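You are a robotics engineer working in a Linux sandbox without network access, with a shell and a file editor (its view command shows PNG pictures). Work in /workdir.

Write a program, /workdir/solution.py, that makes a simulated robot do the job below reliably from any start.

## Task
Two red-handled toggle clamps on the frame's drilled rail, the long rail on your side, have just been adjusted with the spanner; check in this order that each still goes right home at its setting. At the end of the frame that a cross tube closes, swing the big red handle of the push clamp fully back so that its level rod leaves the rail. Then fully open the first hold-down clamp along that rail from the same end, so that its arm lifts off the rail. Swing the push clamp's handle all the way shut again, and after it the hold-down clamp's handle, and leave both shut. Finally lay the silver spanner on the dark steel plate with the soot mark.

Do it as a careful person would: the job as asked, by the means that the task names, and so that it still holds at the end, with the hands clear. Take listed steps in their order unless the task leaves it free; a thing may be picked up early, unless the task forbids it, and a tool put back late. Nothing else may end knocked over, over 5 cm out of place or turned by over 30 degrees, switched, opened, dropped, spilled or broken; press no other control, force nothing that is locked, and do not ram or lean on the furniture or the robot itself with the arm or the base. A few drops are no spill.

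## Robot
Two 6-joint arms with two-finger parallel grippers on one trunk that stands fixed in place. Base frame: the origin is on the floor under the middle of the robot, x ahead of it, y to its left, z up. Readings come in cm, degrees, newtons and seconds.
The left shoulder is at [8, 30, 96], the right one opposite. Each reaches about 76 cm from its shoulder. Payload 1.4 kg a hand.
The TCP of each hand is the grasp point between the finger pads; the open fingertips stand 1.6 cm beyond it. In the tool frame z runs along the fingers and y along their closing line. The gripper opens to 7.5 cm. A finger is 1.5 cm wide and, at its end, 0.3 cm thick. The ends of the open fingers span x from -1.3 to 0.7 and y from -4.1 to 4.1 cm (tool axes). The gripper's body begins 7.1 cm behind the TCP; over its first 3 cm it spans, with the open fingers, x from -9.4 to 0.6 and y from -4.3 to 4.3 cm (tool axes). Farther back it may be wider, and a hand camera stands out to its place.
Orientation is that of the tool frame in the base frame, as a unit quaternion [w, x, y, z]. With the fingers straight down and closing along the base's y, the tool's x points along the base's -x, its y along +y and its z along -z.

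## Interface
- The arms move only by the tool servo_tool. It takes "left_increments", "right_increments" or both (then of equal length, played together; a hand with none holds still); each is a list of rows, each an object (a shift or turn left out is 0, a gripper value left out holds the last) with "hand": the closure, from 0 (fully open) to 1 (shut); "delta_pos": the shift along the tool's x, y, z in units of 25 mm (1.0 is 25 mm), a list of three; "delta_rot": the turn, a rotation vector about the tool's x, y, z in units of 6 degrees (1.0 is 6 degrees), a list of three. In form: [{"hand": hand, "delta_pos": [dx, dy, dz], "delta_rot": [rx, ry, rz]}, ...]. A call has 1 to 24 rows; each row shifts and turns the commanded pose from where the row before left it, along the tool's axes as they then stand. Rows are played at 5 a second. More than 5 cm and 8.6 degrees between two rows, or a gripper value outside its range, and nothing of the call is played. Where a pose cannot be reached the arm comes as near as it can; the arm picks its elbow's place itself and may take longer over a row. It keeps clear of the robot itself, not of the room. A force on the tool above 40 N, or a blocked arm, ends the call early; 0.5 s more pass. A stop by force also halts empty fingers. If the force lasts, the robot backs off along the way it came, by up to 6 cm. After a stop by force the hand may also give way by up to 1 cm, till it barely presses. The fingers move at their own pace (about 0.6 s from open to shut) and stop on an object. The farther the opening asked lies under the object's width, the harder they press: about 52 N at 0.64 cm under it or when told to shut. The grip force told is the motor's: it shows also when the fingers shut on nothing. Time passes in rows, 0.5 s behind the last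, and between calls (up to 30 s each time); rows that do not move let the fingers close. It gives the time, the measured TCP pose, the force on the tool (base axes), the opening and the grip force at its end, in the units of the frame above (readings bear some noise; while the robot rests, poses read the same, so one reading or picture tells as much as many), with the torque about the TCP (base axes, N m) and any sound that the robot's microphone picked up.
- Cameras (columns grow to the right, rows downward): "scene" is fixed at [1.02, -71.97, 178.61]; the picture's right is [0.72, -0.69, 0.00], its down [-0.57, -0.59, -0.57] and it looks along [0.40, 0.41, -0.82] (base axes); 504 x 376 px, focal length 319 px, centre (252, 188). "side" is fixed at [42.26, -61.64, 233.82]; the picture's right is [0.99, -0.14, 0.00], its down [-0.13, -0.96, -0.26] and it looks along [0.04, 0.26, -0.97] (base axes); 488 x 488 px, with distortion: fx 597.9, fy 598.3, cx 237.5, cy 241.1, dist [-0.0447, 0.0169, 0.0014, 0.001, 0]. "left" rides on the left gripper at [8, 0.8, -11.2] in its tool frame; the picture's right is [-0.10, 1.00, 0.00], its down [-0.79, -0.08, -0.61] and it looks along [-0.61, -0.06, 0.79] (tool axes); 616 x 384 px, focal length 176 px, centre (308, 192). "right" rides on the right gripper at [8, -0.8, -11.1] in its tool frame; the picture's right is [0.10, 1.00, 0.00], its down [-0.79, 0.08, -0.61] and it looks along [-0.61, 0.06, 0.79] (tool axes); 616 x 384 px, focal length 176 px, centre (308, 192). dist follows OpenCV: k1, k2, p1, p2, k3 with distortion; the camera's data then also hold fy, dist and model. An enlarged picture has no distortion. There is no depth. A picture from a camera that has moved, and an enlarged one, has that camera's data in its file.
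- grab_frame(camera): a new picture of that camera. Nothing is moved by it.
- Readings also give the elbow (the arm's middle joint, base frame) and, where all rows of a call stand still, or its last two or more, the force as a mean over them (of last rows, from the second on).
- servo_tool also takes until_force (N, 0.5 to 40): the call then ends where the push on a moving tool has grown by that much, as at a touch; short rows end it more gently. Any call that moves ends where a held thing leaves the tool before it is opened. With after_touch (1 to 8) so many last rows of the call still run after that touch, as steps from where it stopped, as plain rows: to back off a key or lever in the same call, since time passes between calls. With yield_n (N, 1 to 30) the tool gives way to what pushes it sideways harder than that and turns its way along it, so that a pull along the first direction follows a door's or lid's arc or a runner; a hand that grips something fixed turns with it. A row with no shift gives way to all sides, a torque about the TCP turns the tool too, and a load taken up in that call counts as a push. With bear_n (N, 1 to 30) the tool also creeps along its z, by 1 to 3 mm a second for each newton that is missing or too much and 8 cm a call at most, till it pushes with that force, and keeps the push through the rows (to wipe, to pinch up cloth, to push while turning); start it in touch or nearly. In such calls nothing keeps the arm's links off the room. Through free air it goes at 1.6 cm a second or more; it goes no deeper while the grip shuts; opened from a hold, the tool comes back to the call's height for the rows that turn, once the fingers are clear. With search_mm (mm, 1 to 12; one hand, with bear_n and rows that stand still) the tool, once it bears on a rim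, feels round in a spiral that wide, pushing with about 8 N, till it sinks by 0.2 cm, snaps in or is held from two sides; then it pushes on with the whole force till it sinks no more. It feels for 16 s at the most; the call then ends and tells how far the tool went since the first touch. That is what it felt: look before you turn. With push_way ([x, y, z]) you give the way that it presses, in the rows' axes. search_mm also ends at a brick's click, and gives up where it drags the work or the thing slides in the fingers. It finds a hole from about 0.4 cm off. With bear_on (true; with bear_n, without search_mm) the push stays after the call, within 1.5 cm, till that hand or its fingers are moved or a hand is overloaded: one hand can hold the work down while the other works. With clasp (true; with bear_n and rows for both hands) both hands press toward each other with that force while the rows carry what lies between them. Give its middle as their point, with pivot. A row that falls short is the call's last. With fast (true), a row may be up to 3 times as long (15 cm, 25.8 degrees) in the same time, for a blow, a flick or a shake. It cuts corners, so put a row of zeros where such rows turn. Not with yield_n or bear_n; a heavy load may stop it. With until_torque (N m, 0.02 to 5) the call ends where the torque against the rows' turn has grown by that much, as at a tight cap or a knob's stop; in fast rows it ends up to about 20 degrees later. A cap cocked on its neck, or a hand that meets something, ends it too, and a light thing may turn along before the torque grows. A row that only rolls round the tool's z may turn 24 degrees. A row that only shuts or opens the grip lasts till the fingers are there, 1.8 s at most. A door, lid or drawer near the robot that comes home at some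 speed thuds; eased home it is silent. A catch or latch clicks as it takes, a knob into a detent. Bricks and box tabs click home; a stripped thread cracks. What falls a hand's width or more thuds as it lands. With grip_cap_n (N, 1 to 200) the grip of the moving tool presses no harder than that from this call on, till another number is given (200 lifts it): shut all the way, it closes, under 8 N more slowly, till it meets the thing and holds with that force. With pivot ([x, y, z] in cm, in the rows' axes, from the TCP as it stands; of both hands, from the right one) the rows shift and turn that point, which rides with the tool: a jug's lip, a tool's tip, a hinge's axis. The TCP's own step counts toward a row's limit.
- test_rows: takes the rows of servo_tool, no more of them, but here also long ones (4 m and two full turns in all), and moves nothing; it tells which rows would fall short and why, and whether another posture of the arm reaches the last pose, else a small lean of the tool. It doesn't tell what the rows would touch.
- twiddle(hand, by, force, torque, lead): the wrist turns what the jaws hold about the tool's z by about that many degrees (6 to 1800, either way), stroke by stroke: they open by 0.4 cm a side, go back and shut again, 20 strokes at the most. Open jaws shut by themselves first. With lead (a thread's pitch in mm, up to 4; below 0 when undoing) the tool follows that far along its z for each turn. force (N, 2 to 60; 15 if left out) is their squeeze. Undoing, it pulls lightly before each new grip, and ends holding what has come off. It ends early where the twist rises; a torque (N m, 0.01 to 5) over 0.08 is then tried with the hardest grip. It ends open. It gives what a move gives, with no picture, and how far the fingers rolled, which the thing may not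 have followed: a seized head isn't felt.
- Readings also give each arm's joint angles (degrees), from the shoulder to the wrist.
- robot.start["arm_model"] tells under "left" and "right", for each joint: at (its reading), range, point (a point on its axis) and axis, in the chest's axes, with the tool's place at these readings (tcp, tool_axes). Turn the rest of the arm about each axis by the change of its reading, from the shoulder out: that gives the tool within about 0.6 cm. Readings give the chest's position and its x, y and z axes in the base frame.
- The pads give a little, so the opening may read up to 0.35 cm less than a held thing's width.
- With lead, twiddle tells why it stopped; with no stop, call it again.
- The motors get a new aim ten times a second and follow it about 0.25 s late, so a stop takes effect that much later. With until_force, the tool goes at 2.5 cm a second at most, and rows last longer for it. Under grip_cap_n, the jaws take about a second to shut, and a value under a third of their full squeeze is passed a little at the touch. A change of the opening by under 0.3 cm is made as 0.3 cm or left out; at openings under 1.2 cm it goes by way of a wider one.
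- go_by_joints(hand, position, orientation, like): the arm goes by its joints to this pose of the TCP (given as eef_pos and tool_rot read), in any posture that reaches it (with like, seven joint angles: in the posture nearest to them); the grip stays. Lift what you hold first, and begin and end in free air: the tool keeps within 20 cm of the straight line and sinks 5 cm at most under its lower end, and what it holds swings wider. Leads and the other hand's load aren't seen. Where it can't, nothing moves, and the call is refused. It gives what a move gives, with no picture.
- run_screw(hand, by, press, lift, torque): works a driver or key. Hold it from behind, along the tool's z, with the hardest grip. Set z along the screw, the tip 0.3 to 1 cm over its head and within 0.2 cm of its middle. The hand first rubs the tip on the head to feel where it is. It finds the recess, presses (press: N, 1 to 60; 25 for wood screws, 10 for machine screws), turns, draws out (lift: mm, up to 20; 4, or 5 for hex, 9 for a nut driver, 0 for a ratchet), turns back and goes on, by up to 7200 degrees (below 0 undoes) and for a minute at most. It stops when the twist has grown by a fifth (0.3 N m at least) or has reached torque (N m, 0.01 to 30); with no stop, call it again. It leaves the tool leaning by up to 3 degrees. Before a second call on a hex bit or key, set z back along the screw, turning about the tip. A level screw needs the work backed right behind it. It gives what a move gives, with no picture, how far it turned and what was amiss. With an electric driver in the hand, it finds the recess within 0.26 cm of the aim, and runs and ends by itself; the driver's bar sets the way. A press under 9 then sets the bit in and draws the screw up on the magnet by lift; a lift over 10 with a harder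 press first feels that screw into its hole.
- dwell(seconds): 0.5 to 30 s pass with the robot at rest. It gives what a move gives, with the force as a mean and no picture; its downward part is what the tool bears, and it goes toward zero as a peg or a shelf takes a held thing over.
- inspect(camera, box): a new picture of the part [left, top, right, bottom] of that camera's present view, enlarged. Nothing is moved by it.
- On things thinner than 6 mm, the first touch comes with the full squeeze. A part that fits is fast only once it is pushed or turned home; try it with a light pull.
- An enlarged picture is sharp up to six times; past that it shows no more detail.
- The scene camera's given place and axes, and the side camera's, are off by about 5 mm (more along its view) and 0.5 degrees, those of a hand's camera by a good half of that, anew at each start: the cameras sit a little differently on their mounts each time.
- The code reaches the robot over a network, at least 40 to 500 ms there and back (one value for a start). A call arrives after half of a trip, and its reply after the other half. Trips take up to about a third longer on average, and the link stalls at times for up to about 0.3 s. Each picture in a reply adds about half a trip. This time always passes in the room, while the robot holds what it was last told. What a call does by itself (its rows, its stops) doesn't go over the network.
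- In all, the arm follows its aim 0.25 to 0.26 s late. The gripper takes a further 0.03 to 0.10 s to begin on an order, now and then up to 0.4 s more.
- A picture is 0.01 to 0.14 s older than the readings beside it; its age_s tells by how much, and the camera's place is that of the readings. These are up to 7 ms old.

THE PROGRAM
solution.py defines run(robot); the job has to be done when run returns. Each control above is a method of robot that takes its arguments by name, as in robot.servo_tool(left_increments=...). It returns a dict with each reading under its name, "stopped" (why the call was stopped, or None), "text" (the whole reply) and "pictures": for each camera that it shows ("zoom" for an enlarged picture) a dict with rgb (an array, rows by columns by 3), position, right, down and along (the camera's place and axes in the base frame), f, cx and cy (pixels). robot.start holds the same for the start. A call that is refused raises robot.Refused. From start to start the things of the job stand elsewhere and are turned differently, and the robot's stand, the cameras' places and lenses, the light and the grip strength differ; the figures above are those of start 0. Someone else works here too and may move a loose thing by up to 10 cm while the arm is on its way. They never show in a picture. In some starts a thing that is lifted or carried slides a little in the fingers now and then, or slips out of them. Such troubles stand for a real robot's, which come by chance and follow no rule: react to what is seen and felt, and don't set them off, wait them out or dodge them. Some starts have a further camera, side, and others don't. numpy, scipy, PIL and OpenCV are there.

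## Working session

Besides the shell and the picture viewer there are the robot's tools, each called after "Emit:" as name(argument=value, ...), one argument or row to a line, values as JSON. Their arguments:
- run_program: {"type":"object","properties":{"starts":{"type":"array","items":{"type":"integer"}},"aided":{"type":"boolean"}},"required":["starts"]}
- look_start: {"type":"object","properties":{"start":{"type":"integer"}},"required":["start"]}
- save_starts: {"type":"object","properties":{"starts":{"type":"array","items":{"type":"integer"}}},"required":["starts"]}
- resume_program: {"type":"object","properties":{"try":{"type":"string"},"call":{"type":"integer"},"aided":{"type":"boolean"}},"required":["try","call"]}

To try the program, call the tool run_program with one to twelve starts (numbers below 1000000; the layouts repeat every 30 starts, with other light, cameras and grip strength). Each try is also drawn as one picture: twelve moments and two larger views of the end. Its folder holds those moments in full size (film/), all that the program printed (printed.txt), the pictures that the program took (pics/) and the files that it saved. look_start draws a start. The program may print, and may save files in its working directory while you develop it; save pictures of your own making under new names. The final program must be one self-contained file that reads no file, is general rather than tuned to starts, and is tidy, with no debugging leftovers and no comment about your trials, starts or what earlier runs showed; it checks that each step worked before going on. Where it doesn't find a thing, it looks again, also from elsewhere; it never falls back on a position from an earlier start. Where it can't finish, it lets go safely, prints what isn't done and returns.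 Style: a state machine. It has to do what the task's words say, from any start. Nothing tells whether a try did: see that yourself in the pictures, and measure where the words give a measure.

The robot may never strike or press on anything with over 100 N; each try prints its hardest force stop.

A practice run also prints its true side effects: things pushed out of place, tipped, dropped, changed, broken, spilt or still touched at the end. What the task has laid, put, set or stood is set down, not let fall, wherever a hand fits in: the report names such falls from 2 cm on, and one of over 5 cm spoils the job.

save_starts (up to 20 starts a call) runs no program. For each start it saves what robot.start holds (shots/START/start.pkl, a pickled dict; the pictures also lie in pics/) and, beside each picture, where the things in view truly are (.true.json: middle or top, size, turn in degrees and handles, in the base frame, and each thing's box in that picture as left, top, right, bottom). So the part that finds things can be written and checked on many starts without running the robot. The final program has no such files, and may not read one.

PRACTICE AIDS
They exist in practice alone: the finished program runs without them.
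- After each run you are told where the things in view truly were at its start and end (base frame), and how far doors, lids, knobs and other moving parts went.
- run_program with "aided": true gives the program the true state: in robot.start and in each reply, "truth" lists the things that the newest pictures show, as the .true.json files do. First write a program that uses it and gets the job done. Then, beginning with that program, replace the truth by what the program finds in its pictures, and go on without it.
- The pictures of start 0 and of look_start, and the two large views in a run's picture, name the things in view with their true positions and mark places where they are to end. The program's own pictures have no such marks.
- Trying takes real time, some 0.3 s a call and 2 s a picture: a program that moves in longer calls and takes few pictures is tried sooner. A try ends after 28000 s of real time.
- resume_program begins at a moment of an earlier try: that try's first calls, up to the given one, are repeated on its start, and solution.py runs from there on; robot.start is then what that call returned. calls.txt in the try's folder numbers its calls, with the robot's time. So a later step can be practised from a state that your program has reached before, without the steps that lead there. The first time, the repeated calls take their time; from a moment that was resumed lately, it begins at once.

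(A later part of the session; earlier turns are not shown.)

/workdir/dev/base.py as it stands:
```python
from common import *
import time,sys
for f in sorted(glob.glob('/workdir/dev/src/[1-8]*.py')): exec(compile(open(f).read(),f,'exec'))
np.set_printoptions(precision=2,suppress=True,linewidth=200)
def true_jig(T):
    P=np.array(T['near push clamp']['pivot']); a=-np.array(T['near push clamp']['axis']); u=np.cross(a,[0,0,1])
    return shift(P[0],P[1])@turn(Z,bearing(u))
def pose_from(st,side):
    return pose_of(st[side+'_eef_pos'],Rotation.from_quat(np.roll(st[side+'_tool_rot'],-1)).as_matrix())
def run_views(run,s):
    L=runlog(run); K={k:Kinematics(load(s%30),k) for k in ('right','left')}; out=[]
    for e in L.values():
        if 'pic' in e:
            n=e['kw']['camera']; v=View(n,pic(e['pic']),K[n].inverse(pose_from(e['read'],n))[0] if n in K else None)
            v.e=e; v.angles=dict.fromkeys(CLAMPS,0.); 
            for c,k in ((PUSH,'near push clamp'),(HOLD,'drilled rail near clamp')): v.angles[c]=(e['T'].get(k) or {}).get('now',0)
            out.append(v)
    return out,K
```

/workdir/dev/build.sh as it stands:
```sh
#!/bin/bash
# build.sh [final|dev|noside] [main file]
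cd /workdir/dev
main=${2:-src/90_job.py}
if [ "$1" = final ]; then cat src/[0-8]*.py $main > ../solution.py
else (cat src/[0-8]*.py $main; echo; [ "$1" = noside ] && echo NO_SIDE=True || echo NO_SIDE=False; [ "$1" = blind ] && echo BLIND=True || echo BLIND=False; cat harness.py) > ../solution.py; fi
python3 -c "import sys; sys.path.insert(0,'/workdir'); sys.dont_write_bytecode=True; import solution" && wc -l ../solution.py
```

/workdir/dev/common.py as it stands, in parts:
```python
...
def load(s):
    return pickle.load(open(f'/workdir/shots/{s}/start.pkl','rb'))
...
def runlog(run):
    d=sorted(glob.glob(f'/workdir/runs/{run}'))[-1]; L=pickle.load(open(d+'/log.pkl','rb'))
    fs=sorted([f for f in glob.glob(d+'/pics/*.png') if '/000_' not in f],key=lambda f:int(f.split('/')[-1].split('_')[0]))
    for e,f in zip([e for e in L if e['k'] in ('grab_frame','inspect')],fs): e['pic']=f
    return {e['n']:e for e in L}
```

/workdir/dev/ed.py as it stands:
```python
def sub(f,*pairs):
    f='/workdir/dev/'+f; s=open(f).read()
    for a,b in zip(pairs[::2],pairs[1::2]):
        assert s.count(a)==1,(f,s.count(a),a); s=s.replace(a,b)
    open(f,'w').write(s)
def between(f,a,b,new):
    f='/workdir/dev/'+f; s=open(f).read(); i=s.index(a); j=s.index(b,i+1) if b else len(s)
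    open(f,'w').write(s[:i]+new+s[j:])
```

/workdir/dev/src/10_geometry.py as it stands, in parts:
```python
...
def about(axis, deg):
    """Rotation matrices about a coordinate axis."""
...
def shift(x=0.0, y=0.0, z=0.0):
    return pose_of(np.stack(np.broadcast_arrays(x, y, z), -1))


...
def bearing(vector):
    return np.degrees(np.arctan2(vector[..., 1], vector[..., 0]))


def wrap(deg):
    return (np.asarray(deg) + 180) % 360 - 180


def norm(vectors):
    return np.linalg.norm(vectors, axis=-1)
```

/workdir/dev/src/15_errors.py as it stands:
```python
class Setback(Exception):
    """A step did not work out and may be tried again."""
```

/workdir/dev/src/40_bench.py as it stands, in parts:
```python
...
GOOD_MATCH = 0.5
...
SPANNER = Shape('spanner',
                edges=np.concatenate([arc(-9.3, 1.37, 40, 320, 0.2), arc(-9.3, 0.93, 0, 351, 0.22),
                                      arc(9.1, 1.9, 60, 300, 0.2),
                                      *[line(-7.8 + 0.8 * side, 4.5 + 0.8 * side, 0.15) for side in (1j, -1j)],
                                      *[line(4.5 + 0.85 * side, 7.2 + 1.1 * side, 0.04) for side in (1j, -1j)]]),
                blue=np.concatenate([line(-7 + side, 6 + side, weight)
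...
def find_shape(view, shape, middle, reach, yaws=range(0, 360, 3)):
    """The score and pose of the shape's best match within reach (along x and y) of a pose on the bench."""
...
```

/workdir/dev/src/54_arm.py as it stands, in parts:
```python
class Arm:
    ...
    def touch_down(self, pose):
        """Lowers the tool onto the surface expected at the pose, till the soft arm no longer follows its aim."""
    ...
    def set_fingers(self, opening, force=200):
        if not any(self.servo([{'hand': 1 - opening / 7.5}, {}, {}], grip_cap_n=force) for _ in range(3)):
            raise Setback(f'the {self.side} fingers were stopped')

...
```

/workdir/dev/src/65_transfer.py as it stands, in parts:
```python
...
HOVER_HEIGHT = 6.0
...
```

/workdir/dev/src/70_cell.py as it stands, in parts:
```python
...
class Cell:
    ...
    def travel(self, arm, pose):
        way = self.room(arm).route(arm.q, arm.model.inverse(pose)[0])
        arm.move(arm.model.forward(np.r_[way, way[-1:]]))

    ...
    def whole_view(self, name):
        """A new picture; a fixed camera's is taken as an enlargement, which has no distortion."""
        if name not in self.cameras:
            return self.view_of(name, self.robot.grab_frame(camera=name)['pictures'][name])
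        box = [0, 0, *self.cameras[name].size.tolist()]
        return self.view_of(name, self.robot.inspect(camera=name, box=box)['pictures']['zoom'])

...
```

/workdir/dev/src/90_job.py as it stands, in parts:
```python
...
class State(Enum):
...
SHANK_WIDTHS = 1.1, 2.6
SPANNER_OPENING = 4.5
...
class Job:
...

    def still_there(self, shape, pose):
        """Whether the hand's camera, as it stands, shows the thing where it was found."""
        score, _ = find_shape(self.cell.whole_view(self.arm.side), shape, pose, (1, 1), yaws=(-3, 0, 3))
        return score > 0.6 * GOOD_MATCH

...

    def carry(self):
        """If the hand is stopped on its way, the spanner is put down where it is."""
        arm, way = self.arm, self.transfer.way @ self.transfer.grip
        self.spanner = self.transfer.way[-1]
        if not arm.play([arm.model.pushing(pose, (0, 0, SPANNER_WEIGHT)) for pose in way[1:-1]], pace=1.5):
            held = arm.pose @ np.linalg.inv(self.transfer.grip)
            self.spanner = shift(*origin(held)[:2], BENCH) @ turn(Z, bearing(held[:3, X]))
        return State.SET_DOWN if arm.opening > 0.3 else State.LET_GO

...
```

Emit:
run_program(
  starts=[30,35,47,51],
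  aided=true,
)

```text
start 30: the program ran to its end; ended at 545 s after 302 calls; force stops 0; side effects: none; picture: runs/024_start30/film.png
truly, at the start (base frame, cm): near push clamp middle [65.7, -32.6, 95.4], turned to -0.0 degrees (shut 0.0, open 115.0); drilled rail near clamp middle [66.3, -4.6, 96.2], turned to -0.0 degrees (shut 0.0, open 62.0); spanner middle [22.7, -53.3, 76.4], turned 79.0 degrees; wide test plate middle [67.5, -46.3, 76.2], turned -32.0 degrees; far push clamp middle [65.7, 19.8, 95.4], turned to -0.0 degrees (shut 0.0, open 115.0); near push clamp plunger middle [68.4, -32.6, 91.2], slid to 0.04 (shut 0.0, open 3.0); far push clamp plunger middle [68.4, 19.8, 91.2], slid to 0.04 (shut 0.0, open 3.0); drilled rail far clamp middle [66.3, 45.6, 96.2], turned to -0.0 degrees (shut 0.0, open 62.0); tape measure middle [13.0, -53.0, 79.3], turned 30.0 degrees; drilled steel rail middle [76.6, 40.5, 91.0], turned 0.0 degrees; drilled rail far clamp bar middle [75.4, 45.6, 96.7], turned to 0.0 degrees (shut 0.0, open 90.0); anti-spatter spray trigger middle [4.9, -53.0, 94.0], turned to -0.0 degrees (shut 0.0, open 20.0); rubber mallet middle [32.0, -71.0, 78.9], turned 0.0 degrees; degreaser spray trigger middle [13.1, -63.5, 94.0], turned to -0.0 degrees (shut 0.0, open 20.0); drilled rail near clamp bar middle [75.1, -4.6, 96.2], turned to 0.0 degrees (shut 0.0, open 90.0)
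truly, at the end (base frame, cm): near push clamp middle [65.7, -32.6, 95.4], turned to -0.0 degrees (shut 0.0, open 115.0); drilled rail near clamp middle [66.3, -4.6, 96.2], turned to -0.0 degrees (shut 0.0, open 62.0); spanner middle [67.8, -47.1, 76.7], turned 160.0 degrees; wide test plate middle [67.5, -46.3, 76.2], turned -32.0 degrees; degreaser spray trigger middle [13.1, -63.5, 94.0], turned to -0.0 degrees (shut 0.0, open 20.0); anti-spatter spray trigger middle [4.9, -53.0, 94.0], turned to -0.0 degrees (shut 0.0, open 20.0); degreaser spray middle [10.0, -63.5, 87.2], turned -180.0 degrees; tape measure middle [13.0, -53.0, 79.3], turned 30.0 degrees; anti-spatter spray middle [2.0, -54.0, 87.2], turned -160.0 degrees; drilled rail far clamp middle [66.3, 45.6, 96.2], turned to -0.0 degrees (shut 0.0, open 62.0); rubber mallet middle [32.0, -71.0, 78.9], turned 0.0 degrees
truly, parts that move: near push clamp turns from 0 (shut) to 115 (open) degrees: -0 at the start, -0 to 115 on the way, -0 at the end; drilled rail near clamp turns from 0 (shut) to 62 (open) degrees: -0 at the start, -0 to 62 on the way, -0 at the end; far push clamp turns from 0 (shut) to 115 (open) degrees: -0 at the start, -0 to -0 on the way, -0 at the end; near push clamp plunger slides from 0 (shut) to 30 (open) mm: 0.4 at the start, 0.4 to 30 on the way, 0.4 at the end; far push clamp plunger slides from 0 (shut) to 30 (open) mm: 0.4 at the start, 0.4 to 0.4 on the way, 0.4 at the end; drilled rail far clamp turns from 0 (shut) to 62 (open) degrees: -0 at the start, -0 to -0 on the way, -0 at the end; drilled rail far clamp bar turns from 0 (shut) to 90 (open) degrees: 0 at the start, 0 to 0 on the way, 0 at the end; anti-spatter spray trigger turns from 0 (shut) to 20 (open) degrees: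 -0 at the start, -0 to -0 on the way, -0 at the end

start 35: the program ran to its end; ended at 538 s after 339 calls; force stops 0; side effects: none; picture: runs/024_start35/film.png
truly, at the start (base frame, cm): near push clamp middle [62.4, 9.3, 95.4], turned to -0.0 degrees (shut 0.0, open 115.0); drilled rail near clamp middle [43.0, 29.5, 96.2], turned to -0.0 degrees (shut 0.0, open 62.0); spanner middle [58.3, -22.3, 76.5], turned -119.0 degrees; wide test plate middle [75.0, -8.8, 76.2], turned 138.0 degrees; tape measure middle [39.6, -42.4, 79.3], turned 75.0 degrees; drilled rail near clamp bar middle [49.3, 35.7, 96.2], turned to 0.0 degrees (shut 0.0, open 90.0); anti-spatter spray trigger middle [33.8, -48.1, 94.0], turned to -0.0 degrees (shut 0.0, open 20.0); degreaser spray trigger middle [47.1, -49.8, 94.0], turned to -0.0 degrees (shut 0.0, open 20.0); anti-spatter spray middle [32.5, -50.9, 87.2], turned -115.0 degrees; degreaser spray middle [44.9, -52.0, 87.2], turned -135.0 degrees; near push clamp plunger middle [64.3, 11.2, 91.2], slid to 0.04 (shut 0.0, open 3.0); far push clamp middle [25.4, 46.3, 95.4], turned to -0.0 degrees (shut 0.0, open 115.0); far push clamp plunger middle [27.3, 48.2, 91.2], slid to 0.04 (shut 0.0, open 3.0); rubber mallet middle [65.8, -41.7, 78.9], turned 45.0 degrees; end tube clamp middle [70.1, 33.1, 96.2], turned to -0.0 degrees (shut 0.0, open 62.0); shop rag middle [53.0, -63.9, 76.3], its own corners [[53.5, -74.7, 76.3], [63.3, -63.6, 76.3], [52.5, -53.6, 76.6], [42.7, -64.6, 76.3]], 100% lying open
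truly, at the end (base frame, cm): near push clamp middle [62.4, 9.3, 95.4], turned to -0.0 degrees (shut 0.0, open 115.0); drilled rail near clamp middle [43.0, 29.5, 96.2], turned to -0.0 degrees (shut 0.0, open 62.0); spanner middle [72.8, -11.1, 76.7], turned -157.0 degrees; wide test plate middle [74.9, -8.8, 76.2], turned 139.0 degrees; far push clamp middle [25.4, 46.3, 95.4], turned to -0.0 degrees (shut 0.0, open 115.0); far push clamp plunger middle [27.3, 48.2, 91.2], slid to 0.04 (shut 0.0, open 3.0); anti-spatter spray trigger middle [33.8, -48.1, 94.0], turned to -0.0 degrees (shut 0.0, open 20.0); degreaser spray trigger middle [47.1, -49.8, 94.0], turned to -0.0 degrees (shut 0.0, open 20.0); drilled rail near clamp bar middle [49.3, 35.7, 96.2], turned to 0.0 degrees (shut 0.0, open 90.0); cross tube clamp bar middle [40.2, 64.2, 96.2], turned to 0.0 degrees (shut 0.0, open 90.0); plain cross tube middle [41.6, 62.5, 91.0], turned 45.0 degrees; cross tube clamp middle [33.9, 70.4, 96.2], turned to -0.0 degrees (shut 0.0, open 62.0); anti-spatter spray middle [32.5, -50.9, 87.2], turned -115.0 degrees; drilled rail far clamp middle [7.5, 65.0, 96.2], turned to -0.0 degrees (shut 0.0, open 62.0); drilled steel rail middle [18.4, 68.7, 91.0], turned 45.0 degrees; drilled rail far clamp bar middle [14.0, 71.4, 96.7], turned to 0.0 degrees (shut 0.0, open 90.0)
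truly, parts that move: near push clamp turns from 0 (shut) to 115 (open) degrees: -0 at the start, -0 to 115 on the way, -0 at the end; drilled rail near clamp turns from 0 (shut) to 62 (open) degrees: -0 at the start, -0 to 62 on the way, -0 at the end; drilled rail near clamp bar turns from 0 (shut) to 90 (open) degrees: 0 at the start, 0 to 90 on the way, 0 at the end; anti-spatter spray trigger turns from 0 (shut) to 20 (open) degrees: -0 at the start, -0 to -0 on the way, -0 at the end; degreaser spray trigger turns from 0 (shut) to 20 (open) degrees: -0 at the start, -0 to -0 on the way, -0 at the end; near push clamp plunger slides from 0 (shut) to 30 (open) mm: 0.4 at the start, 0.4 to 30 on the way, 0.4 at the end; far push clamp turns from 0 (shut) to 115 (open) degrees: -0 at the start, -0 to -0 on the way, -0 at the end; far push clamp plunger slides from 0 (shut) to 30 (open) mm: 0.4 at the start, 0.4 to 0.4 on the way, 0.4 at the end

start 47: the program ran to its end; ended at 537 s after 298 calls; force stops 0; side effects: none; picture: runs/024_start47/film.png
truly, at the start (base frame, cm): near push clamp middle [55.7, -27.6, 95.4], turned to -0.0 degrees (shut 0.0, open 115.0); drilled rail near clamp middle [56.3, 0.4, 96.2], turned to -0.0 degrees (shut 0.0, open 62.0); spanner middle [22.9, -46.4, 76.5], turned -41.0 degrees; wide test plate middle [56.8, -42.2, 76.2], turned -7.0 degrees; far push clamp middle [55.7, 24.8, 95.4], turned to -0.0 degrees (shut 0.0, open 115.0); near push clamp plunger middle [58.4, -27.6, 91.2], slid to 0.04 (shut 0.0, open 3.0); far push clamp plunger middle [58.4, 24.8, 91.2], slid to 0.04 (shut 0.0, open 3.0); drilled rail far clamp middle [56.3, 50.6, 96.2], turned to -0.0 degrees (shut 0.0, open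 62.0); drilled steel rail middle [66.6, 45.5, 91.0], turned 0.0 degrees; drilled rail far clamp bar middle [65.4, 50.6, 96.7], turned to 0.0 degrees (shut 0.0, open 90.0); rubber mallet middle [22.0, -66.0, 78.9], turned 0.0 degrees; long flat bar middle [49.0, -66.0, 76.3], turned -3.0 degrees; plain cross tube middle [78.6, 24.8, 91.0], turned 0.0 degrees; end tube clamp bar middle [78.0, -25.0, 96.2], turned to 0.0 degrees (shut 0.0, open 90.0); drilled rail near clamp bar middle [65.1, 0.4, 96.2], turned to 0.0 degrees (shut 0.0, open 90.0); cross tube clamp bar middle [78.8, 27.0, 96.2], turned to 0.0 degrees (shut 0.0, open 90.0)
truly, at the end (base frame, cm): near push clamp middle [55.7, -27.6, 95.4], turned to -0.0 degrees (shut 0.0, open 115.0); drilled rail near clamp middle [56.3, 0.4, 96.2], turned to -0.0 degrees (shut 0.0, open 62.0); spanner middle [57.8, -42.1, 76.7], turned -119.0 degrees; wide test plate middle [56.8, -42.2, 76.2], turned -7.0 degrees; degreaser spray trigger middle [3.1, -58.5, 94.0], turned to -0.0 degrees (shut 0.0, open 20.0); drilled rail far clamp middle [56.3, 50.6, 96.2], turned to -0.0 degrees (shut 0.0, open 62.0); anti-spatter spray trigger middle [-5.1, -48.0, 94.0], turned to -0.0 degrees (shut 0.0, open 20.0); far push clamp middle [55.7, 24.8, 95.4], turned to -0.0 degrees (shut 0.0, open 115.0); rubber mallet middle [22.0, -66.0, 78.9], turned 0.0 degrees; drilled rail far clamp bar middle [65.4, 50.6, 96.7], turned to 0.0 degrees (shut 0.0, open 90.0); degreaser spray middle [0.0, -58.5, 87.2], turned -180.0 degrees; far push clamp plunger middle [58.4, 24.8, 91.2], slid to 0.04 (shut 0.0, open 3.0); tape measure middle [3.0, -48.0, 79.3], turned 30.0 degrees; drilled steel rail middle [66.6, 45.6, 91.0], turned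 0.0 degrees; anti-spatter spray middle [-8.0, -49.0, 87.2], turned -160.0 degrees; square tube stub middle [36.5, -77.0, 80.0], turned 12.0 degrees
truly, parts that move: near push clamp turns from 0 (shut) to 115 (open) degrees: -0 at the start, -0 to 115 on the way, -0 at the end; drilled rail near clamp turns from 0 (shut) to 62 (open) degrees: -0 at the start, -0 to 62 on the way, -0 at the end; far push clamp turns from 0 (shut) to 115 (open) degrees: -0 at the start, -0 to -0 on the way, -0 at the end; near push clamp plunger slides from 0 (shut) to 30 (open) mm: 0.4 at the start, 0.4 to 30 on the way, 0.4 at the end; far push clamp plunger slides from 0 (shut) to 30 (open) mm: 0.4 at the start, 0.4 to 0.4 on the way, 0.4 at the end; drilled rail far clamp turns from 0 (shut) to 62 (open) degrees: -0 at the start, -0 to -0 on the way, -0 at the end; drilled rail far clamp bar turns from 0 (shut) to 90 (open) degrees: 0 at the start, 0 to 0 on the way, 0 at the end; end tube clamp bar turns from 0 (shut) to 90 (open) degrees: 0 at the start, 0 to 0 on the way, 0 at the end

start 51: the program ran to its end; ended at 629 s after 390 calls; force stops 0; side effects: none; picture: runs/024_start51/film.png
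truly, at the start (base frame, cm): near push clamp middle [69.5, 9.3, 95.4], turned to -0.0 degrees (shut 0.0, open 115.0); drilled rail near clamp middle [50.1, 29.5, 96.2], turned to -0.0 degrees (shut 0.0, open 62.0); spanner middle [53.9, -34.8, 76.3], turned -14.0 degrees; wide test plate middle [73.3, -19.9, 76.2], turned 127.0 degrees; tape measure middle [46.7, -42.4, 79.3], turned 75.0 degrees; far push clamp middle [32.4, 46.3, 95.4], turned to -0.0 degrees (shut 0.0, open 115.0); far push clamp plunger middle [34.4, 48.2, 91.2], slid to 0.04 (shut 0.0, open 3.0); anti-spatter spray trigger middle [40.9, -48.1, 94.0], turned to -0.0 degrees (shut 0.0, open 20.0); anti-spatter spray middle [39.6, -50.9, 87.2], turned -115.0 degrees; degreaser spray trigger middle [54.1, -49.8, 94.0], turned to -0.0 degrees (shut 0.0, open 20.0); degreaser spray middle [52.0, -52.0, 87.2], turned -135.0 degrees; drilled rail near clamp bar middle [56.4, 35.7, 96.2], turned to 0.0 degrees (shut 0.0, open 90.0); plain cross tube middle [48.6, 62.5, 91.0], turned 45.0 degrees; cross tube clamp bar middle [47.2, 64.2, 96.2], turned to 0.0 degrees (shut 0.0, open 90.0); drilled steel rail middle [25.5, 68.7, 91.0], turned 45.0 degrees; drilled rail far clamp middle [14.6, 65.0, 96.2], turned to -0.0 degrees (shut 0.0, open 62.0)
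truly, at the end (base frame, cm): near push clamp middle [69.5, 9.3, 95.4], turned to -0.0 degrees (shut 0.0, open 115.0); drilled rail near clamp middle [50.1, 29.5, 96.2], turned to -0.0 degrees (shut 0.0, open 62.0); spanner middle [73.5, -19.6, 76.7], turned -2.0 degrees; wide test plate middle [73.2, -19.9, 76.2], turned 127.0 degrees; far push clamp middle [32.4, 46.3, 95.4], turned to -0.0 degrees (shut 0.0, open 115.0); far push clamp plunger middle [34.4, 48.2, 91.2], slid to 0.04 (shut 0.0, open 3.0); anti-spatter spray trigger middle [40.9, -48.1, 94.0], turned to -0.0 degrees (shut 0.0, open 20.0); cross tube clamp bar middle [47.2, 64.2, 96.2], turned to 0.0 degrees (shut 0.0, open 90.0); drilled rail far clamp middle [14.6, 65.0, 96.2], turned to -0.0 degrees (shut 0.0, open 62.0); drilled rail near clamp bar middle [56.4, 35.7, 96.2], turned to 0.0 degrees (shut 0.0, open 90.0); cross tube clamp middle [41.0, 70.4, 96.2], turned to -0.0 degrees (shut 0.0, open 62.0); drilled rail far clamp bar middle [21.0, 71.4, 96.7], turned to 0.0 degrees (shut 0.0, open 90.0); drilled steel rail middle [25.5, 68.7, 91.0], turned 45.0 degrees; plain cross tube middle [48.6, 62.5, 91.0], turned 45.0 degrees; degreaser spray trigger middle [54.1, -49.8, 94.0], turned to -0.0 degrees (shut 0.0, open 20.0); anti-spatter spray middle [39.6, -50.9, 87.2], turned -115.0 degrees
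truly, parts that move: near push clamp turns from 0 (shut) to 115 (open) degrees: -0 at the start, -0 to 115 on the way, -0 at the end; drilled rail near clamp turns from 0 (shut) to 62 (open) degrees: -0 at the start, -0 to 62 on the way, -0 at the end; far push clamp turns from 0 (shut) to 115 (open) degrees: -0 at the start, -0 to -0 on the way, -0 at the end; far push clamp plunger slides from 0 (shut) to 30 (open) mm: 0.4 at the start, 0.4 to 0.4 on the way, 0.4 at the end; anti-spatter spray trigger turns from 0 (shut) to 20 (open) degrees: -0 at the start, -0 to -0 on the way, -0 at the end; degreaser spray trigger turns from 0 (shut) to 20 (open) degrees: -0 at the start, -0 to -0 on the way, -0 at the end; drilled rail near clamp bar turns from 0 (shut) to 90 (open) degrees: 0 at the start, 0 to 90 on the way, 0 at the end; cross tube clamp bar turns from 0 (shut) to 90 (open) degrees: 0 at the start, 0 to 0 on the way, 0 at the end
```

```bash
cd /workdir/dev; python3 sm.py 024 | grep -v "^ *$"; for s in 35 51; do grep -v "^ *$" /workdir/runs/024_start$s/printed.txt | cut -c1-200 | grep -E "find .* right|transfer|pick_up|carry|set_down|touch|While"; echo; done
```

```text
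30:
   While finding the clamps: no pattern of red grips is in sight
 rP>115>(right 115±0.4 m0.95) rH>16>(right 16±0.8 m0.78) rH>62>(right 61±1.0 m0.92) rP>-0>(right -1±0.7 m0.94) rHbb>7>(right 6±0.8 m0.63) rH>-0>(right 0±0.6 m0.97) p.00*63 p.00*63 P.26*21 P.30*56 P.81 P.77 s.00*22 s.00*22 S.36*28 S.87 T[c1.29 l30 o4.0 s0] S.44 z-0. pick>C1.89 carr>S1.89 z-0.2 set_>L P.63 S.78 calls 302 time 545.0 cpu 33
35:
   While finding the clamps: no pattern of red grips is in sight
 rPbb>114>(right 115±0.4 m0.95) rH>7>(right 6±0.7 m0.90) rHbb>62>(right 62±0.8 m0.98) rP>-0>(right -2±0.9 m0.82) rHbb>7>(right 6±0.7 m0.73) rH>-0>(right 0±0.9 m0.59)>(right 0±1.1 m0.58)>(right -0±0.7 m0.87) p.00*58 p.00*58 P.19*21 P.22*49 P.89*3 P.88*3 s.00*40 s.00*40 S.62 S.78 T[c1.00 l42 o4.0 s0] S.64 z-0.4 pick>C1.65 carr>S1.65 z-0.4 set_>L P.79*3 S.72 S.79 T[c0.75 l42 o4.0 s0] S.50 z-0.8 pick>C1.88
     [326] stopped in row 17 (right hand): the held thing left the tool; the commanded pose is now the measured one []
 carr>L0.0 P.75*3 S.62 calls 339 time 537.8 cpu 36
47:
   While finding the clamps: no pattern of red grips is in sight
 rP>115>(right 114±0.6 m0.98) rH>16>(right 17±1.0 m0.70) rH>62>(right 62±0.9 m0.95) rP>-0>(right -1±0.8 m0.92) rH>6>(right 8±1.0 m0.75) rH>-0>(right -0±0.9 m0.96) p.00*63 p.00*63 P.26*31 P.24*37 P.70 P.69 s.00*32 s.00*32 S.57 S.60 T[c0.58 l12 o0.0 s0] S.63 z0.1 pick>C1.73 carr>S1.73 z-0.1 set_>L P.59 S.62 calls 298 time 537.0 cpu 31
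51:
   While finding the clamps: no pattern of red grips is in sight
 rPbbb>101>(right 102±0.4 m0.98) rPbbb>115>(right 115±0.4 m0.93) rHb>12>(right 11±0.8 m0.93) rH>62>(right 61±1.0 m0.82) rPbbb>-0>(right -0±0.8 m0.83) rHbb>9>(right 10±1.0 m0.93) rH>-0>(right -0±0.9 m0.59)>(right -0±0.7 m0.95) p.00*43 p.00*43 P.73 s.00*24 s.00*24 S.32*25 S.84 T[c0.29 l12 o3.0 s0] S.46 z-0.7 pick>C1.84 carr>S1.84 z0.1 set_>L P.83 S.85 T[c0.22 l12 o0.0 s0] S.80 z-0.7 pick>C1.68 carr>S1.68 z-0.5 set_>L P.74 S.85 T[c0.78 l42 o-2.0 s0] S.58 z-0.4 pick>C1.64 carr>S1.64 z-0.4 set_>L P.64 S.78 calls 390 time 628.7 cpu 35
While finding the clamps: no pattern of red grips is in sight
  [249] find plate right 0.19 [ 55.6 -17.9] 43 ([75.0, -8.8, 76.2], 138.0, 0)
  [253] find plate right 0.22 [ 42.7 -46. ] 163 ([75.0, -8.8, 76.2], 138.0, 0)
  [256] find plate right 0.89 [ 73.  -10.7] 136 ([75.0, -8.8, 76.2], 138.0, 0)
  [260] find plate right 0.88 [ 72.8 -11.4] 136 ([75.0, -8.8, 76.2], 138.0, 0)
  [265] find spanner right 0.62 [ 56.6 -23.6] -119 ([58.3, -22.3, 76.5], -119.0, 1)
  [268] find spanner right 0.78 [ 57.1 -23.9] -122 ([58.3, -22.3, 76.5], -119.0, 1)
[268] t429 transfer c1.00 lean 42.0 off 4.0 skew 0.0 to [ 72.8 -11.4  76.4] -174.0
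  [272] find spanner right 0.64 [ 57.2 -23. ] -122 ([58.3, -22.3, 76.5], -119.0, 1)
  [283] touch [ 0.1 -0.  -0.4] [78.26, 78.21, 78.2, 78.15, 78.19] ([55.1, -27.6, 76.5], -119.0, 1)
[284] pick_up>CARRY [ 55.2 -27.3  75.5] w 1.65 ([55.6, -27.9, 76.5], -121.0, 1)
[286] carry>SET_DOWN [ 68.5 -12.1  79.2] w 1.65 ([67.4, -11.0, 80.0], -172.0, 0)
  [297] touch [ 0.5  0.3 -0.4] [79.17, 79.14, 79.13, 79.09, 79.13] ([68.2, -10.4, 76.8], -172.0, 2)
[297] set_down>LET_GO [ 69.4 -11.5  76. ] w 1.65 ([68.2, -10.4, 76.8], -172.0, 2)
  [304] find plate right 0.79 [ 72.8 -11.4] 136 ([74.9, -8.8, 76.2], 139.0, 0)
  [307] find spanner right 0.72 [ 67.3 -12.5] -173 ([68.3, -10.4, 76.7], -172.0, 4)
  [310] find spanner right 0.79 [ 67.4 -12.1] -173 ([68.3, -10.4, 76.7], -172.0, 4)
[310] t490 transfer c0.75 lean 42.0 off 4.0 skew 0.0 to [ 72.8 -11.4  76.4] -174.0
  [314] find spanner right 0.50 [ 68.2 -12. ] -173 ([68.3, -10.4, 76.7], -172.0, 4)
  [324] touch [-0.   0.1 -0.8] [78.83, 78.64, 78.59, 78.56, 78.61] ([68.3, -10.4, 76.7], -172.0, 4)
[325] pick_up>CARRY [ 63.5 -12.5  75.6] w 1.88 ([68.3, -10.6, 76.7], -171.0, 4)
[326] carry>LET_GO [ 68.9 -12.5  80.5] w 0.0 ([72.8, -11.1, 76.7], -157.0, 3)
  [333] find plate right 0.75 [ 72.8 -11.4] 136 ([74.9, -8.8, 76.2], 139.0, 0)
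  [336] find spanner right 0.62 [ 72.  -12.8] -158 ([72.8, -11.1, 76.7], -157.0, 3)

While finding the clamps: no pattern of red grips is in sight
  [270] find plate right 0.73 [ 72.4 -19.8] 129 ([73.3, -19.9, 76.2], 127.0, 0)
  [275] find spanner right 0.32 [ 67.1 -13.1] 129 ([53.9, -34.8, 76.3], -14.0, 0)
  [278] find spanner right 0.84 [ 52.7 -34.3] -15 ([53.9, -34.8, 76.3], -14.0, 0)
[278] t462 transfer c0.29 lean 12.0 off 3.0 skew 0.0 to [ 53.9 -33.   76. ] -15.0
  [281] find spanner right 0.46 [ 52.7 -34.9] -12 ([53.9, -34.8, 76.3], -14.0, 0)
  [292] touch [ 0.4  0.  -0.7] [78.03, 77.94, 77.85, 77.83, 77.87] ([53.9, -34.8, 76.3], -14.0, 0)
[293] pick_up>CARRY [ 55.9 -35.2  75.3] w 1.84 ([54.0, -34.6, 76.3], -14.0, 0)
[294] carry>SET_DOWN [ 55.8 -33.9  77.9] w 1.84 ([53.8, -33.5, 78.8], -14.0, 2)
  [303] touch [ 0.1 -0.1  0.1] [78.91, 78.75, 78.67, 78.65, 78.64] ([54.9, -33.3, 76.9], -14.0, 1)
[303] set_down>LET_GO [ 56.9 -33.8  76.1] w 1.84 ([54.9, -33.3, 76.9], -14.0, 1)
  [309] find plate right 0.83 [ 71.2 -19.2] 129 ([73.3, -19.9, 76.2], 127.0, 0)
  [312] find spanner right 0.85 [ 52.6 -33.1] -12 ([54.2, -33.3, 76.3], -14.0, 0)
[312] t510 transfer c0.22 lean 12.0 off 0.0 skew 0.0 to [ 56.  -30.8  76. ] 5.0
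  [316] find spanner right 0.80 [ 52.8 -33.1] -12 ([54.2, -33.3, 76.3], -14.0, 0)
  [328] touch [ 0.1 -0.  -0.7] [78.0, 77.83, 77.82, 77.78, 77.79] ([54.2, -33.3, 76.3], -14.0, 0)
[329] pick_up>CARRY [ 52.8 -33.1  75.3] w 1.68 ([54.2, -33.5, 76.3], -13.0, 0)
[330] carry>SET_DOWN [ 55.1 -31.2  78.7] w 1.68 ([56.4, -31.6, 79.6], 4.0, 2)
  [341] touch [ 0.2  0.1 -0.5] [78.29, 78.17, 78.13, 78.02, 78.05] ([57.5, -31.1, 76.5], 5.0, 1)
[341] set_down>LET_GO [ 56.2 -30.7  75.5] w 1.68 ([57.5, -31.1, 76.5], 5.0, 1)
  [348] find plate right 0.74 [ 72.4 -19.2] 129 ([73.3, -19.9, 76.2], 127.0, 0)
  [351] find spanner right 0.85 [ 56.7 -30.7] 6 ([57.5, -31.1, 76.5], 5.0, 1)
[351] t568 transfer c0.78 lean 42.0 off -2.0 skew 0.0 to [ 72.4 -19.2  76.4] -1.0
  [355] find spanner right 0.58 [ 56.3 -30.5] 6 ([57.5, -31.1, 76.5], 5.0, 1)
  [365] touch [-0.2 -0.1 -0.4] [78.26, 78.15, 78.12, 78.09, 78.12] ([57.5, -31.1, 76.5], 5.0, 1)
[366] pick_up>CARRY [ 54.6 -31.   75.6] w 1.64 ([57.5, -31.1, 76.5], 6.0, 1)
[367] carry>SET_DOWN [ 69.7 -19.5  78.9] w 1.64 ([72.3, -20.0, 79.7], -1.0, 2)
  [377] touch [ 0.5  0.1 -0.4] [79.15, 78.95, 78.86, 78.84, 78.89] ([73.5, -19.7, 76.9], -2.0, 0)
[377] set_down>LET_GO [ 70.9 -19.1  76. ] w 1.64 ([73.5, -19.7, 76.9], -2.0, 0)
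  [384] find plate right 0.64 [ 72.1 -19.2] 129 ([73.2, -19.9, 76.2], 127.0, 0)
  [387] find spanner right 0.78 [ 72.4 -19.2] -3 ([73.5, -19.6, 76.7], -2.0, 2)
```

```bash
cd /workdir/dev; python3 - <<'E'
from base import *
import os
L=runlog('024_start35')
for n in list(range(268,286))+list(range(322,331)):
    e=L[n]; t=e['T']['spanner']; print(n,e['k'],e['t'],t['centre'],t['yaw'],t.get('tilt'),e['read']['right_eef_pos'],e['read']['right_grip_width'],e['read']['right_wrist_force'])
print(L[326]['text'][:600])
for r in sorted(glob.glob('/workdir/runs/0[12]*/log.pkl')):
    L=pickle.load(open(r,'rb')); prev=None
    for e in L:
        t=e.get('T',{}).get('spanner')
        if not t: continue
        c=np.array(t['centre'])
        if prev is not None and norm(c-prev[0])>2 and e['read']['right_grip_width']>1.93 and prev[1]['read']['right_grip_width']>1.93:
            print(r.split('/')[3],e['n'],e['k'],(c-prev[0]).round(1),t['yaw']-prev[2],'dir rel',wrap(bearing(c-prev[0])-t['yaw']).round(),'hand dist before/after',norm(prev[0]-prev[1]['read']['right_eef_pos']).round(1),norm(prev[0]-e['read']['right_eef_pos']).round(1))
        prev=c,e,t['yaw']
E
```

```text
268 inspect 429.2 [58.3, -22.3, 76.5] -119.0 1 [62.85, -22.24, 92.12] 3.45 [-10.7, 1.4, -0.8]
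269 servo_tool 433.8 [58.3, -22.3, 76.5] -119.0 1 [62.79, -22.2, 91.8] 4.47 [3.8, -0.2, 0.8]
270 servo_tool 439.3 [58.3, -22.3, 76.5] -119.0 1 [63.14, -26.84, 93.32] 4.47 [5.2, 0.6, 0.8]
271 servo_tool 442.7 [58.3, -22.3, 76.5] -119.0 1 [55.32, -27.29, 84.18] 4.47 [5.5, -0.3, -1.2]
272 grab_frame 442.7 [58.3, -22.3, 76.5] -119.0 1 [55.32, -27.29, 84.18] 4.47 [5.5, -0.3, -1.2]
273 servo_tool 444.4 [55.1, -27.6, 76.5] -119.0 1 [56.04, -27.29, 81.15] 4.47 [0.4, -0.5, 2.3]
274 servo_tool 445.2 [55.1, -27.6, 76.5] -119.0 1 [55.77, -27.08, 80.21] 4.47 [-2.8, 0.3, 1.2]
275 servo_tool 446.0 [55.1, -27.6, 76.5] -119.0 1 [55.77, -27.09, 79.87] 4.47 [-5.5, 1.3, 2.5]
276 servo_tool 446.8 [55.1, -27.6, 76.5] -119.0 1 [55.91, -27.09, 79.57] 4.47 [-4.3, -1.2, 2.7]
277 servo_tool 447.6 [55.1, -27.6, 76.5] -119.0 1 [56.0, -27.08, 79.23] 4.47 [0.2, -0.6, 2.4]
278 servo_tool 448.4 [55.1, -27.6, 76.5] -119.0 1 [56.04, -27.09, 78.86] 4.47 [-0.4, -1.7, 1.4]
279 servo_tool 449.2 [55.1, -27.6, 76.5] -119.0 1 [55.92, -27.06, 78.26] 4.47 [-1.2, -1.0, 1.0]
280 servo_tool 450.0 [55.1, -27.6, 76.5] -119.0 1 [55.9, -27.1, 78.21] 4.47 [-6.1, 0.8, 3.3]
281 servo_tool 450.8 [55.1, -27.6, 76.5] -119.0 1 [55.91, -27.06, 78.2] 4.47 [-4.6, -0.4, 5.4]
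282 servo_tool 451.6 [55.1, -27.6, 76.5] -119.0 1 [55.91, -27.08, 78.15] 4.47 [-7.6, -0.3, 5.8]
283 servo_tool 452.4 [55.1, -27.6, 76.5] -119.0 1 [55.92, -27.07, 78.19] 4.47 [-5.7, -0.2, 4.1]
284 servo_tool 454.0 [55.6, -27.9, 76.5] -121.0 1 [56.03, -27.02, 78.18] 1.65 [-4.7, -0.6, 4.5]
285 servo_tool 459.4 [65.9, -16.7, 80.1] -146.0 0 [66.62, -15.81, 82.37] 1.65 [-8.7, -1.6, -0.8]
322 servo_tool 506.9 [68.3, -10.4, 76.7] -172.0 4 [63.39, -10.71, 78.59] 4.44 [-3.0, -1.2, 3.3]
323 servo_tool 507.7 [68.3, -10.4, 76.7] -172.0 4 [63.4, -10.72, 78.56] 4.44 [-5.7, -1.8, 3.7]
324 servo_tool 508.5 [68.3, -10.4, 76.7] -172.0 4 [63.4, -10.71, 78.61] 4.47 [-6.4, -1.7, 3.6]
325 servo_tool 509.9 [68.3, -10.6, 76.7] -171.0 4 [63.44, -10.75, 78.61] 1.88 [-0.6, -0.8, 3.0]
326 servo_tool 514.1 [72.8, -11.1, 76.7] -157.0 3 [68.71, -10.76, 83.55] 0.0 [2.5, 0.1, -0.2]
327 servo_tool 514.9 [72.8, -11.1, 76.7] -157.0 3 [68.71, -10.76, 83.54] 0.0 [1.4, 1.3, 0.8]
328 servo_tool 516.3 [72.8, -11.1, 76.7] -157.0 3 [68.56, -10.8, 83.31] 4.47 [-6.0, -2.1, -0.7]
329 servo_tool 518.1 [72.8, -11.1, 76.7] -157.0 3 [66.36, -11.27, 87.41] 4.47 [10.6, 2.7, 0.4]
330 servo_tool 523.7 [72.8, -11.1, 76.7] -157.0 3 [49.64, -19.49, 96.02] 4.47 [6.4, -1.4, -1.0]
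time_s: 514.1
left_eef_pos: [29.84, 43.87, 113.71]
left_tool_rot: [0.479, -0.223, 0.839, 0.129]
left_wrist_force: [0.1, 0.3, -0.5]
left_wrist_torque: [0.0, 0.0, -0.01]
left_grip_width: 1.97
left_grasp_force: 0.0
left_joint angles: [-30.3, -34.8, 0.0, 110.1, 45.2, 89.7, -0.3]
left_elbow: [-5.28, 23.42, 117.7]
right_eef_pos: [68.71, -10.76, 83.55]
right_tool_rot: [0.398, -0.057, 0.915, 0.047]
right_wrist_force: [2.5, 0.1, -0.2]
right_wrist_torque: [-0.01, 0.03, -0.01]
right_grip_width: 0.0
right_grasp_force: 41.2
right_joint angles: [17.9, 65.7, 0.0, 46.6, 20.7, 95.5, 8.4]
right_elbow: [30.79, -
017_start26 223 servo_tool [ 7.2 12.2  2. ] -284.0 dir rel -146.0 hand dist before/after 5.8 10.6
017_start26 224 servo_tool [12.5  8.8 -0.2] 1.0 dir rel -171.0 hand dist before/after 6.0 9.8
018_start15 253 servo_tool [-4.1 -2.7  0. ] -1.0 dir rel 54.0 hand dist before/after 39.5 8.3
018_start25 228 servo_tool [ 4.   1.7 -0.1] 0.0 dir rel -97.0 hand dist before/after 1.5 15.6
019_start1 214 servo_tool [-7.9 -1.7  0. ] -1.0 dir rel -171.0 hand dist before/after 16.7 7.8
020_start18 210 servo_tool [-5.1 -4.4  0. ] -13.0 dir rel 109.0 hand dist before/after 41.9 7.6
022_start26 234 servo_tool [8.3 4.  0.1] -19.0 dir rel -82.0 hand dist before/after 9.9 6.6
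022_start5 233 servo_tool [-4.1 -4.9  0. ] 0.0 dir rel -11.0 hand dist before/after 9.9 5.9
024_start35 273 servo_tool [-3.2 -5.3  0. ] 0.0 dir rel -2.0 hand dist before/after 9.6 7.2
```

```bash
cd /workdir/dev; cat > fin.py <<'E'
from base import *
o=[]
for p in sys.argv[1:]:
  for r in sorted(glob.glob(f'/workdir/runs/{p}*/log.pkl')):
    T=pickle.load(open(r,'rb'))[-1]['T']; s,p_=T['spanner'],T['wide test plate']
    d=about(Z,-p_['yaw'])@(np.array(s['centre'])-p_['centre'])
    o.append(f"{r.split('/')[3].replace('_start',':')} ({d[0]:.1f},{d[1]:.1f}) y{abs(wrap(2*(s['yaw']-p_['yaw'])))/2:.0f} t{s.get('tilt')}")
print(' | '.join(o))
E
python3 fin.py 017 018 019 020 022 024
```

```text
017:0 (-0.1,-0.9) y9 t0 | 017:11 (-0.3,0.4) y28 t1 | 017:12 (0.3,-0.3) y80 t2 | 017:21 (-0.2,-1.1) y43 t1 | 017:26 (1.1,1.0) y20 t1 | 017:28 (-0.4,-0.1) y20 t1 | 017:29 (0.1,0.1) y30 t1 | 017:5 (3.4,21.2) y77 t1 | 018:14 (-0.6,0.6) y70 t2 | 018:15 (0.7,0.4) y39 t0 | 018:21 (-0.2,-0.7) y45 t2 | 018:25 (-0.4,0.1) y10 t1 | 018:5 (1.2,2.4) y61 t2 | 018:7 (-0.2,0.0) y40 t0 | 019:1 (0.3,0.1) y81 t2 | 019:10 (-0.4,-0.1) y19 t1 | 019:13 (0.0,-0.6) y78 t2 | 019:16 (0.1,0.4) y19 t0 | 019:2 (-0.7,0.7) y10 t1 | 019:4 (-0.7,-0.1) y8 t1 | 019:6 (-0.8,0.2) y10 t1 | 019:9 (1.1,-0.0) y10 t1 | 020:17 (-0.3,-0.2) y71 t2 | 020:18 (19.4,32.3) y10 t1 | 020:19 (-0.2,-0.0) y1 t1 | 020:20 (0.6,0.6) y11 t1 | 020:22 (1.2,-0.2) y11 t1 | 020:23 (0.1,-0.9) y82 t2 | 020:24 (0.5,0.8) y1 t2 | 020:27 (0.2,-0.5) y10 t0 | 022:18 (0.3,0.1) y11 t1 | 022:21 (0.9,-0.9) y50 t2 | 022:24 (0.7,0.8) y1 t1 | 022:25 (0.1,0.2) y10 t0 | 022:26 (0.4,0.3) y29 t1 | 022:5 (0.3,1.0) y52 t2 | 024:30 (0.7,-0.5) y12 t0 | 024:35 (0.1,3.1) y64 t3 | 024:47 (1.0,0.2) y68 t2 | 024:51 (0.1,-0.4) y51 t2
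```

```bash
cd /workdir/dev; python3 - <<'E'
from ed import *
between('src/90_job.py',"    def still_there(","    def carry(",'''    def spanner_lies_at(self, pose, least):
        """Whether the hand's camera, as it stands, shows the spanner there, and not better farther along its length."""
        view = self.cell.whole_view(self.arm.side)
        there, along = (find_shape(view, SPANNER, pose, (reach, 1), yaws=(-3, 0, 3))[0] for reach in (2, 10))
        return there > max(least, along - 0.08)

    def pick_up(self):
        """The spanner may be moved at any time, so it is looked at from just above and once more in the fingers."""
        arm, way = self.arm, self.transfer.way @ self.transfer.grip
        self.failed.append(way[0])
        arm.set_fingers(SPANNER_OPENING)
        self.cell.travel(arm, shift(z=HOVER_HEIGHT) @ way[0])
        if not self.spanner_lies_at(self.spanner, 0.6 * GOOD_MATCH):
            return State.SURVEY_BENCH
        arm.touch_down(way[0])
        arm.set_fingers(0)
        if not SHANK_WIDTHS[0] < arm.opening < SHANK_WIDTHS[1]:
            raise Setback("the fingers missed the spanner's shank")
        if not self.spanner_lies_at(self.transfer.way[0], 0):
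            raise Setback('the fingers hold the spanner at the wrong place')
        self.failed.pop()
        return State.CARRY

''')
E
cat sm.py; ./build.sh dev
```

```text
import sys,glob,re
for d in sorted(glob.glob(f'/workdir/runs/{sys.argv[1]}_start*'),key=lambda d:int(d.split('start')[-1])):
    t=[l.rstrip() for l in open(d+'/printed.txt') if l.strip()]; o=[]
    for l in t:
        if m:=re.search(r'\] t\d+ (\w)\w+ (\w)\S+ clamp (\S+) (\S+) h (\S+) roll (\S+)',l): o.append(f' {m[1]}{m[2].upper()}'+(f'h{m[5]}' if m[5]!='0' else ''))
        elif 'hold False' in l: o.append('!w'+l.split()[3])
        elif m:=re.search(r'angle (\w+) (\S+)\+-(\S+) m (\S+) true (\S+)',l):
            a=float(m[2]); tr=a if m[5]=='None' else float(m[5])
            if not o[-1].startswith('>') or m[5]=='None': o.append(f'>{tr:.0f}')
            if abs(a-tr)>2 or float(m[4])<.6 or m[1] in('left','right'): o.append(f'>({m[1]} {a:.0f}±{m[3]} m{m[4]})')
        elif m:=re.search(r'find (\w)\w+ (\w+) (\S+) \[\s*(\S+)\s+(\S+?)\s*\] \S+ ?(?:\(\[(\S+), (\S+),)?',l):
            e=((float(m[4])-float(m[6]))**2+(float(m[5])-float(m[7]))**2)**.5 if m[6] else 0
            o.append(f' {m[1].upper() if m[2]=="right" else m[1]}{m[3][1:]}'+(f'*{e:.0f}' if e>2.5 else ''))
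        elif m:=re.search(r'transfer (\S+) lean (\d+)\S* off (\S+) skew (\S+)',l): o.append(f' T[{m[1]} l{m[2]} o{m[3]} s{float(m[4]):.0f}]')
        elif m:=re.search(r'(pick_up|carry|set_down)>(\w).* w (\S+)',l): o.append(f' {m[1][:4]}>{m[2]}'+(f'{m[3]}' if m[1]!='set_down' else ''))
        elif m:=re.search(r'touch \[.* (\S+?) ?\] \[',l): o.append(f' z{m[1]}')
        elif 'blocked' in l: o.append('b')
        elif re.search(r'obs |swing|lever_over|hold True|\] t\d+ cal|^Both',l): pass
        elif l.startswith('END'): o.append(' '+l[4:])
        else: o.append('\n   '+l[:130]+'\n')
    print(d.split('start')[-1]+':'+''.join(o))
1502 ../solution.py
```

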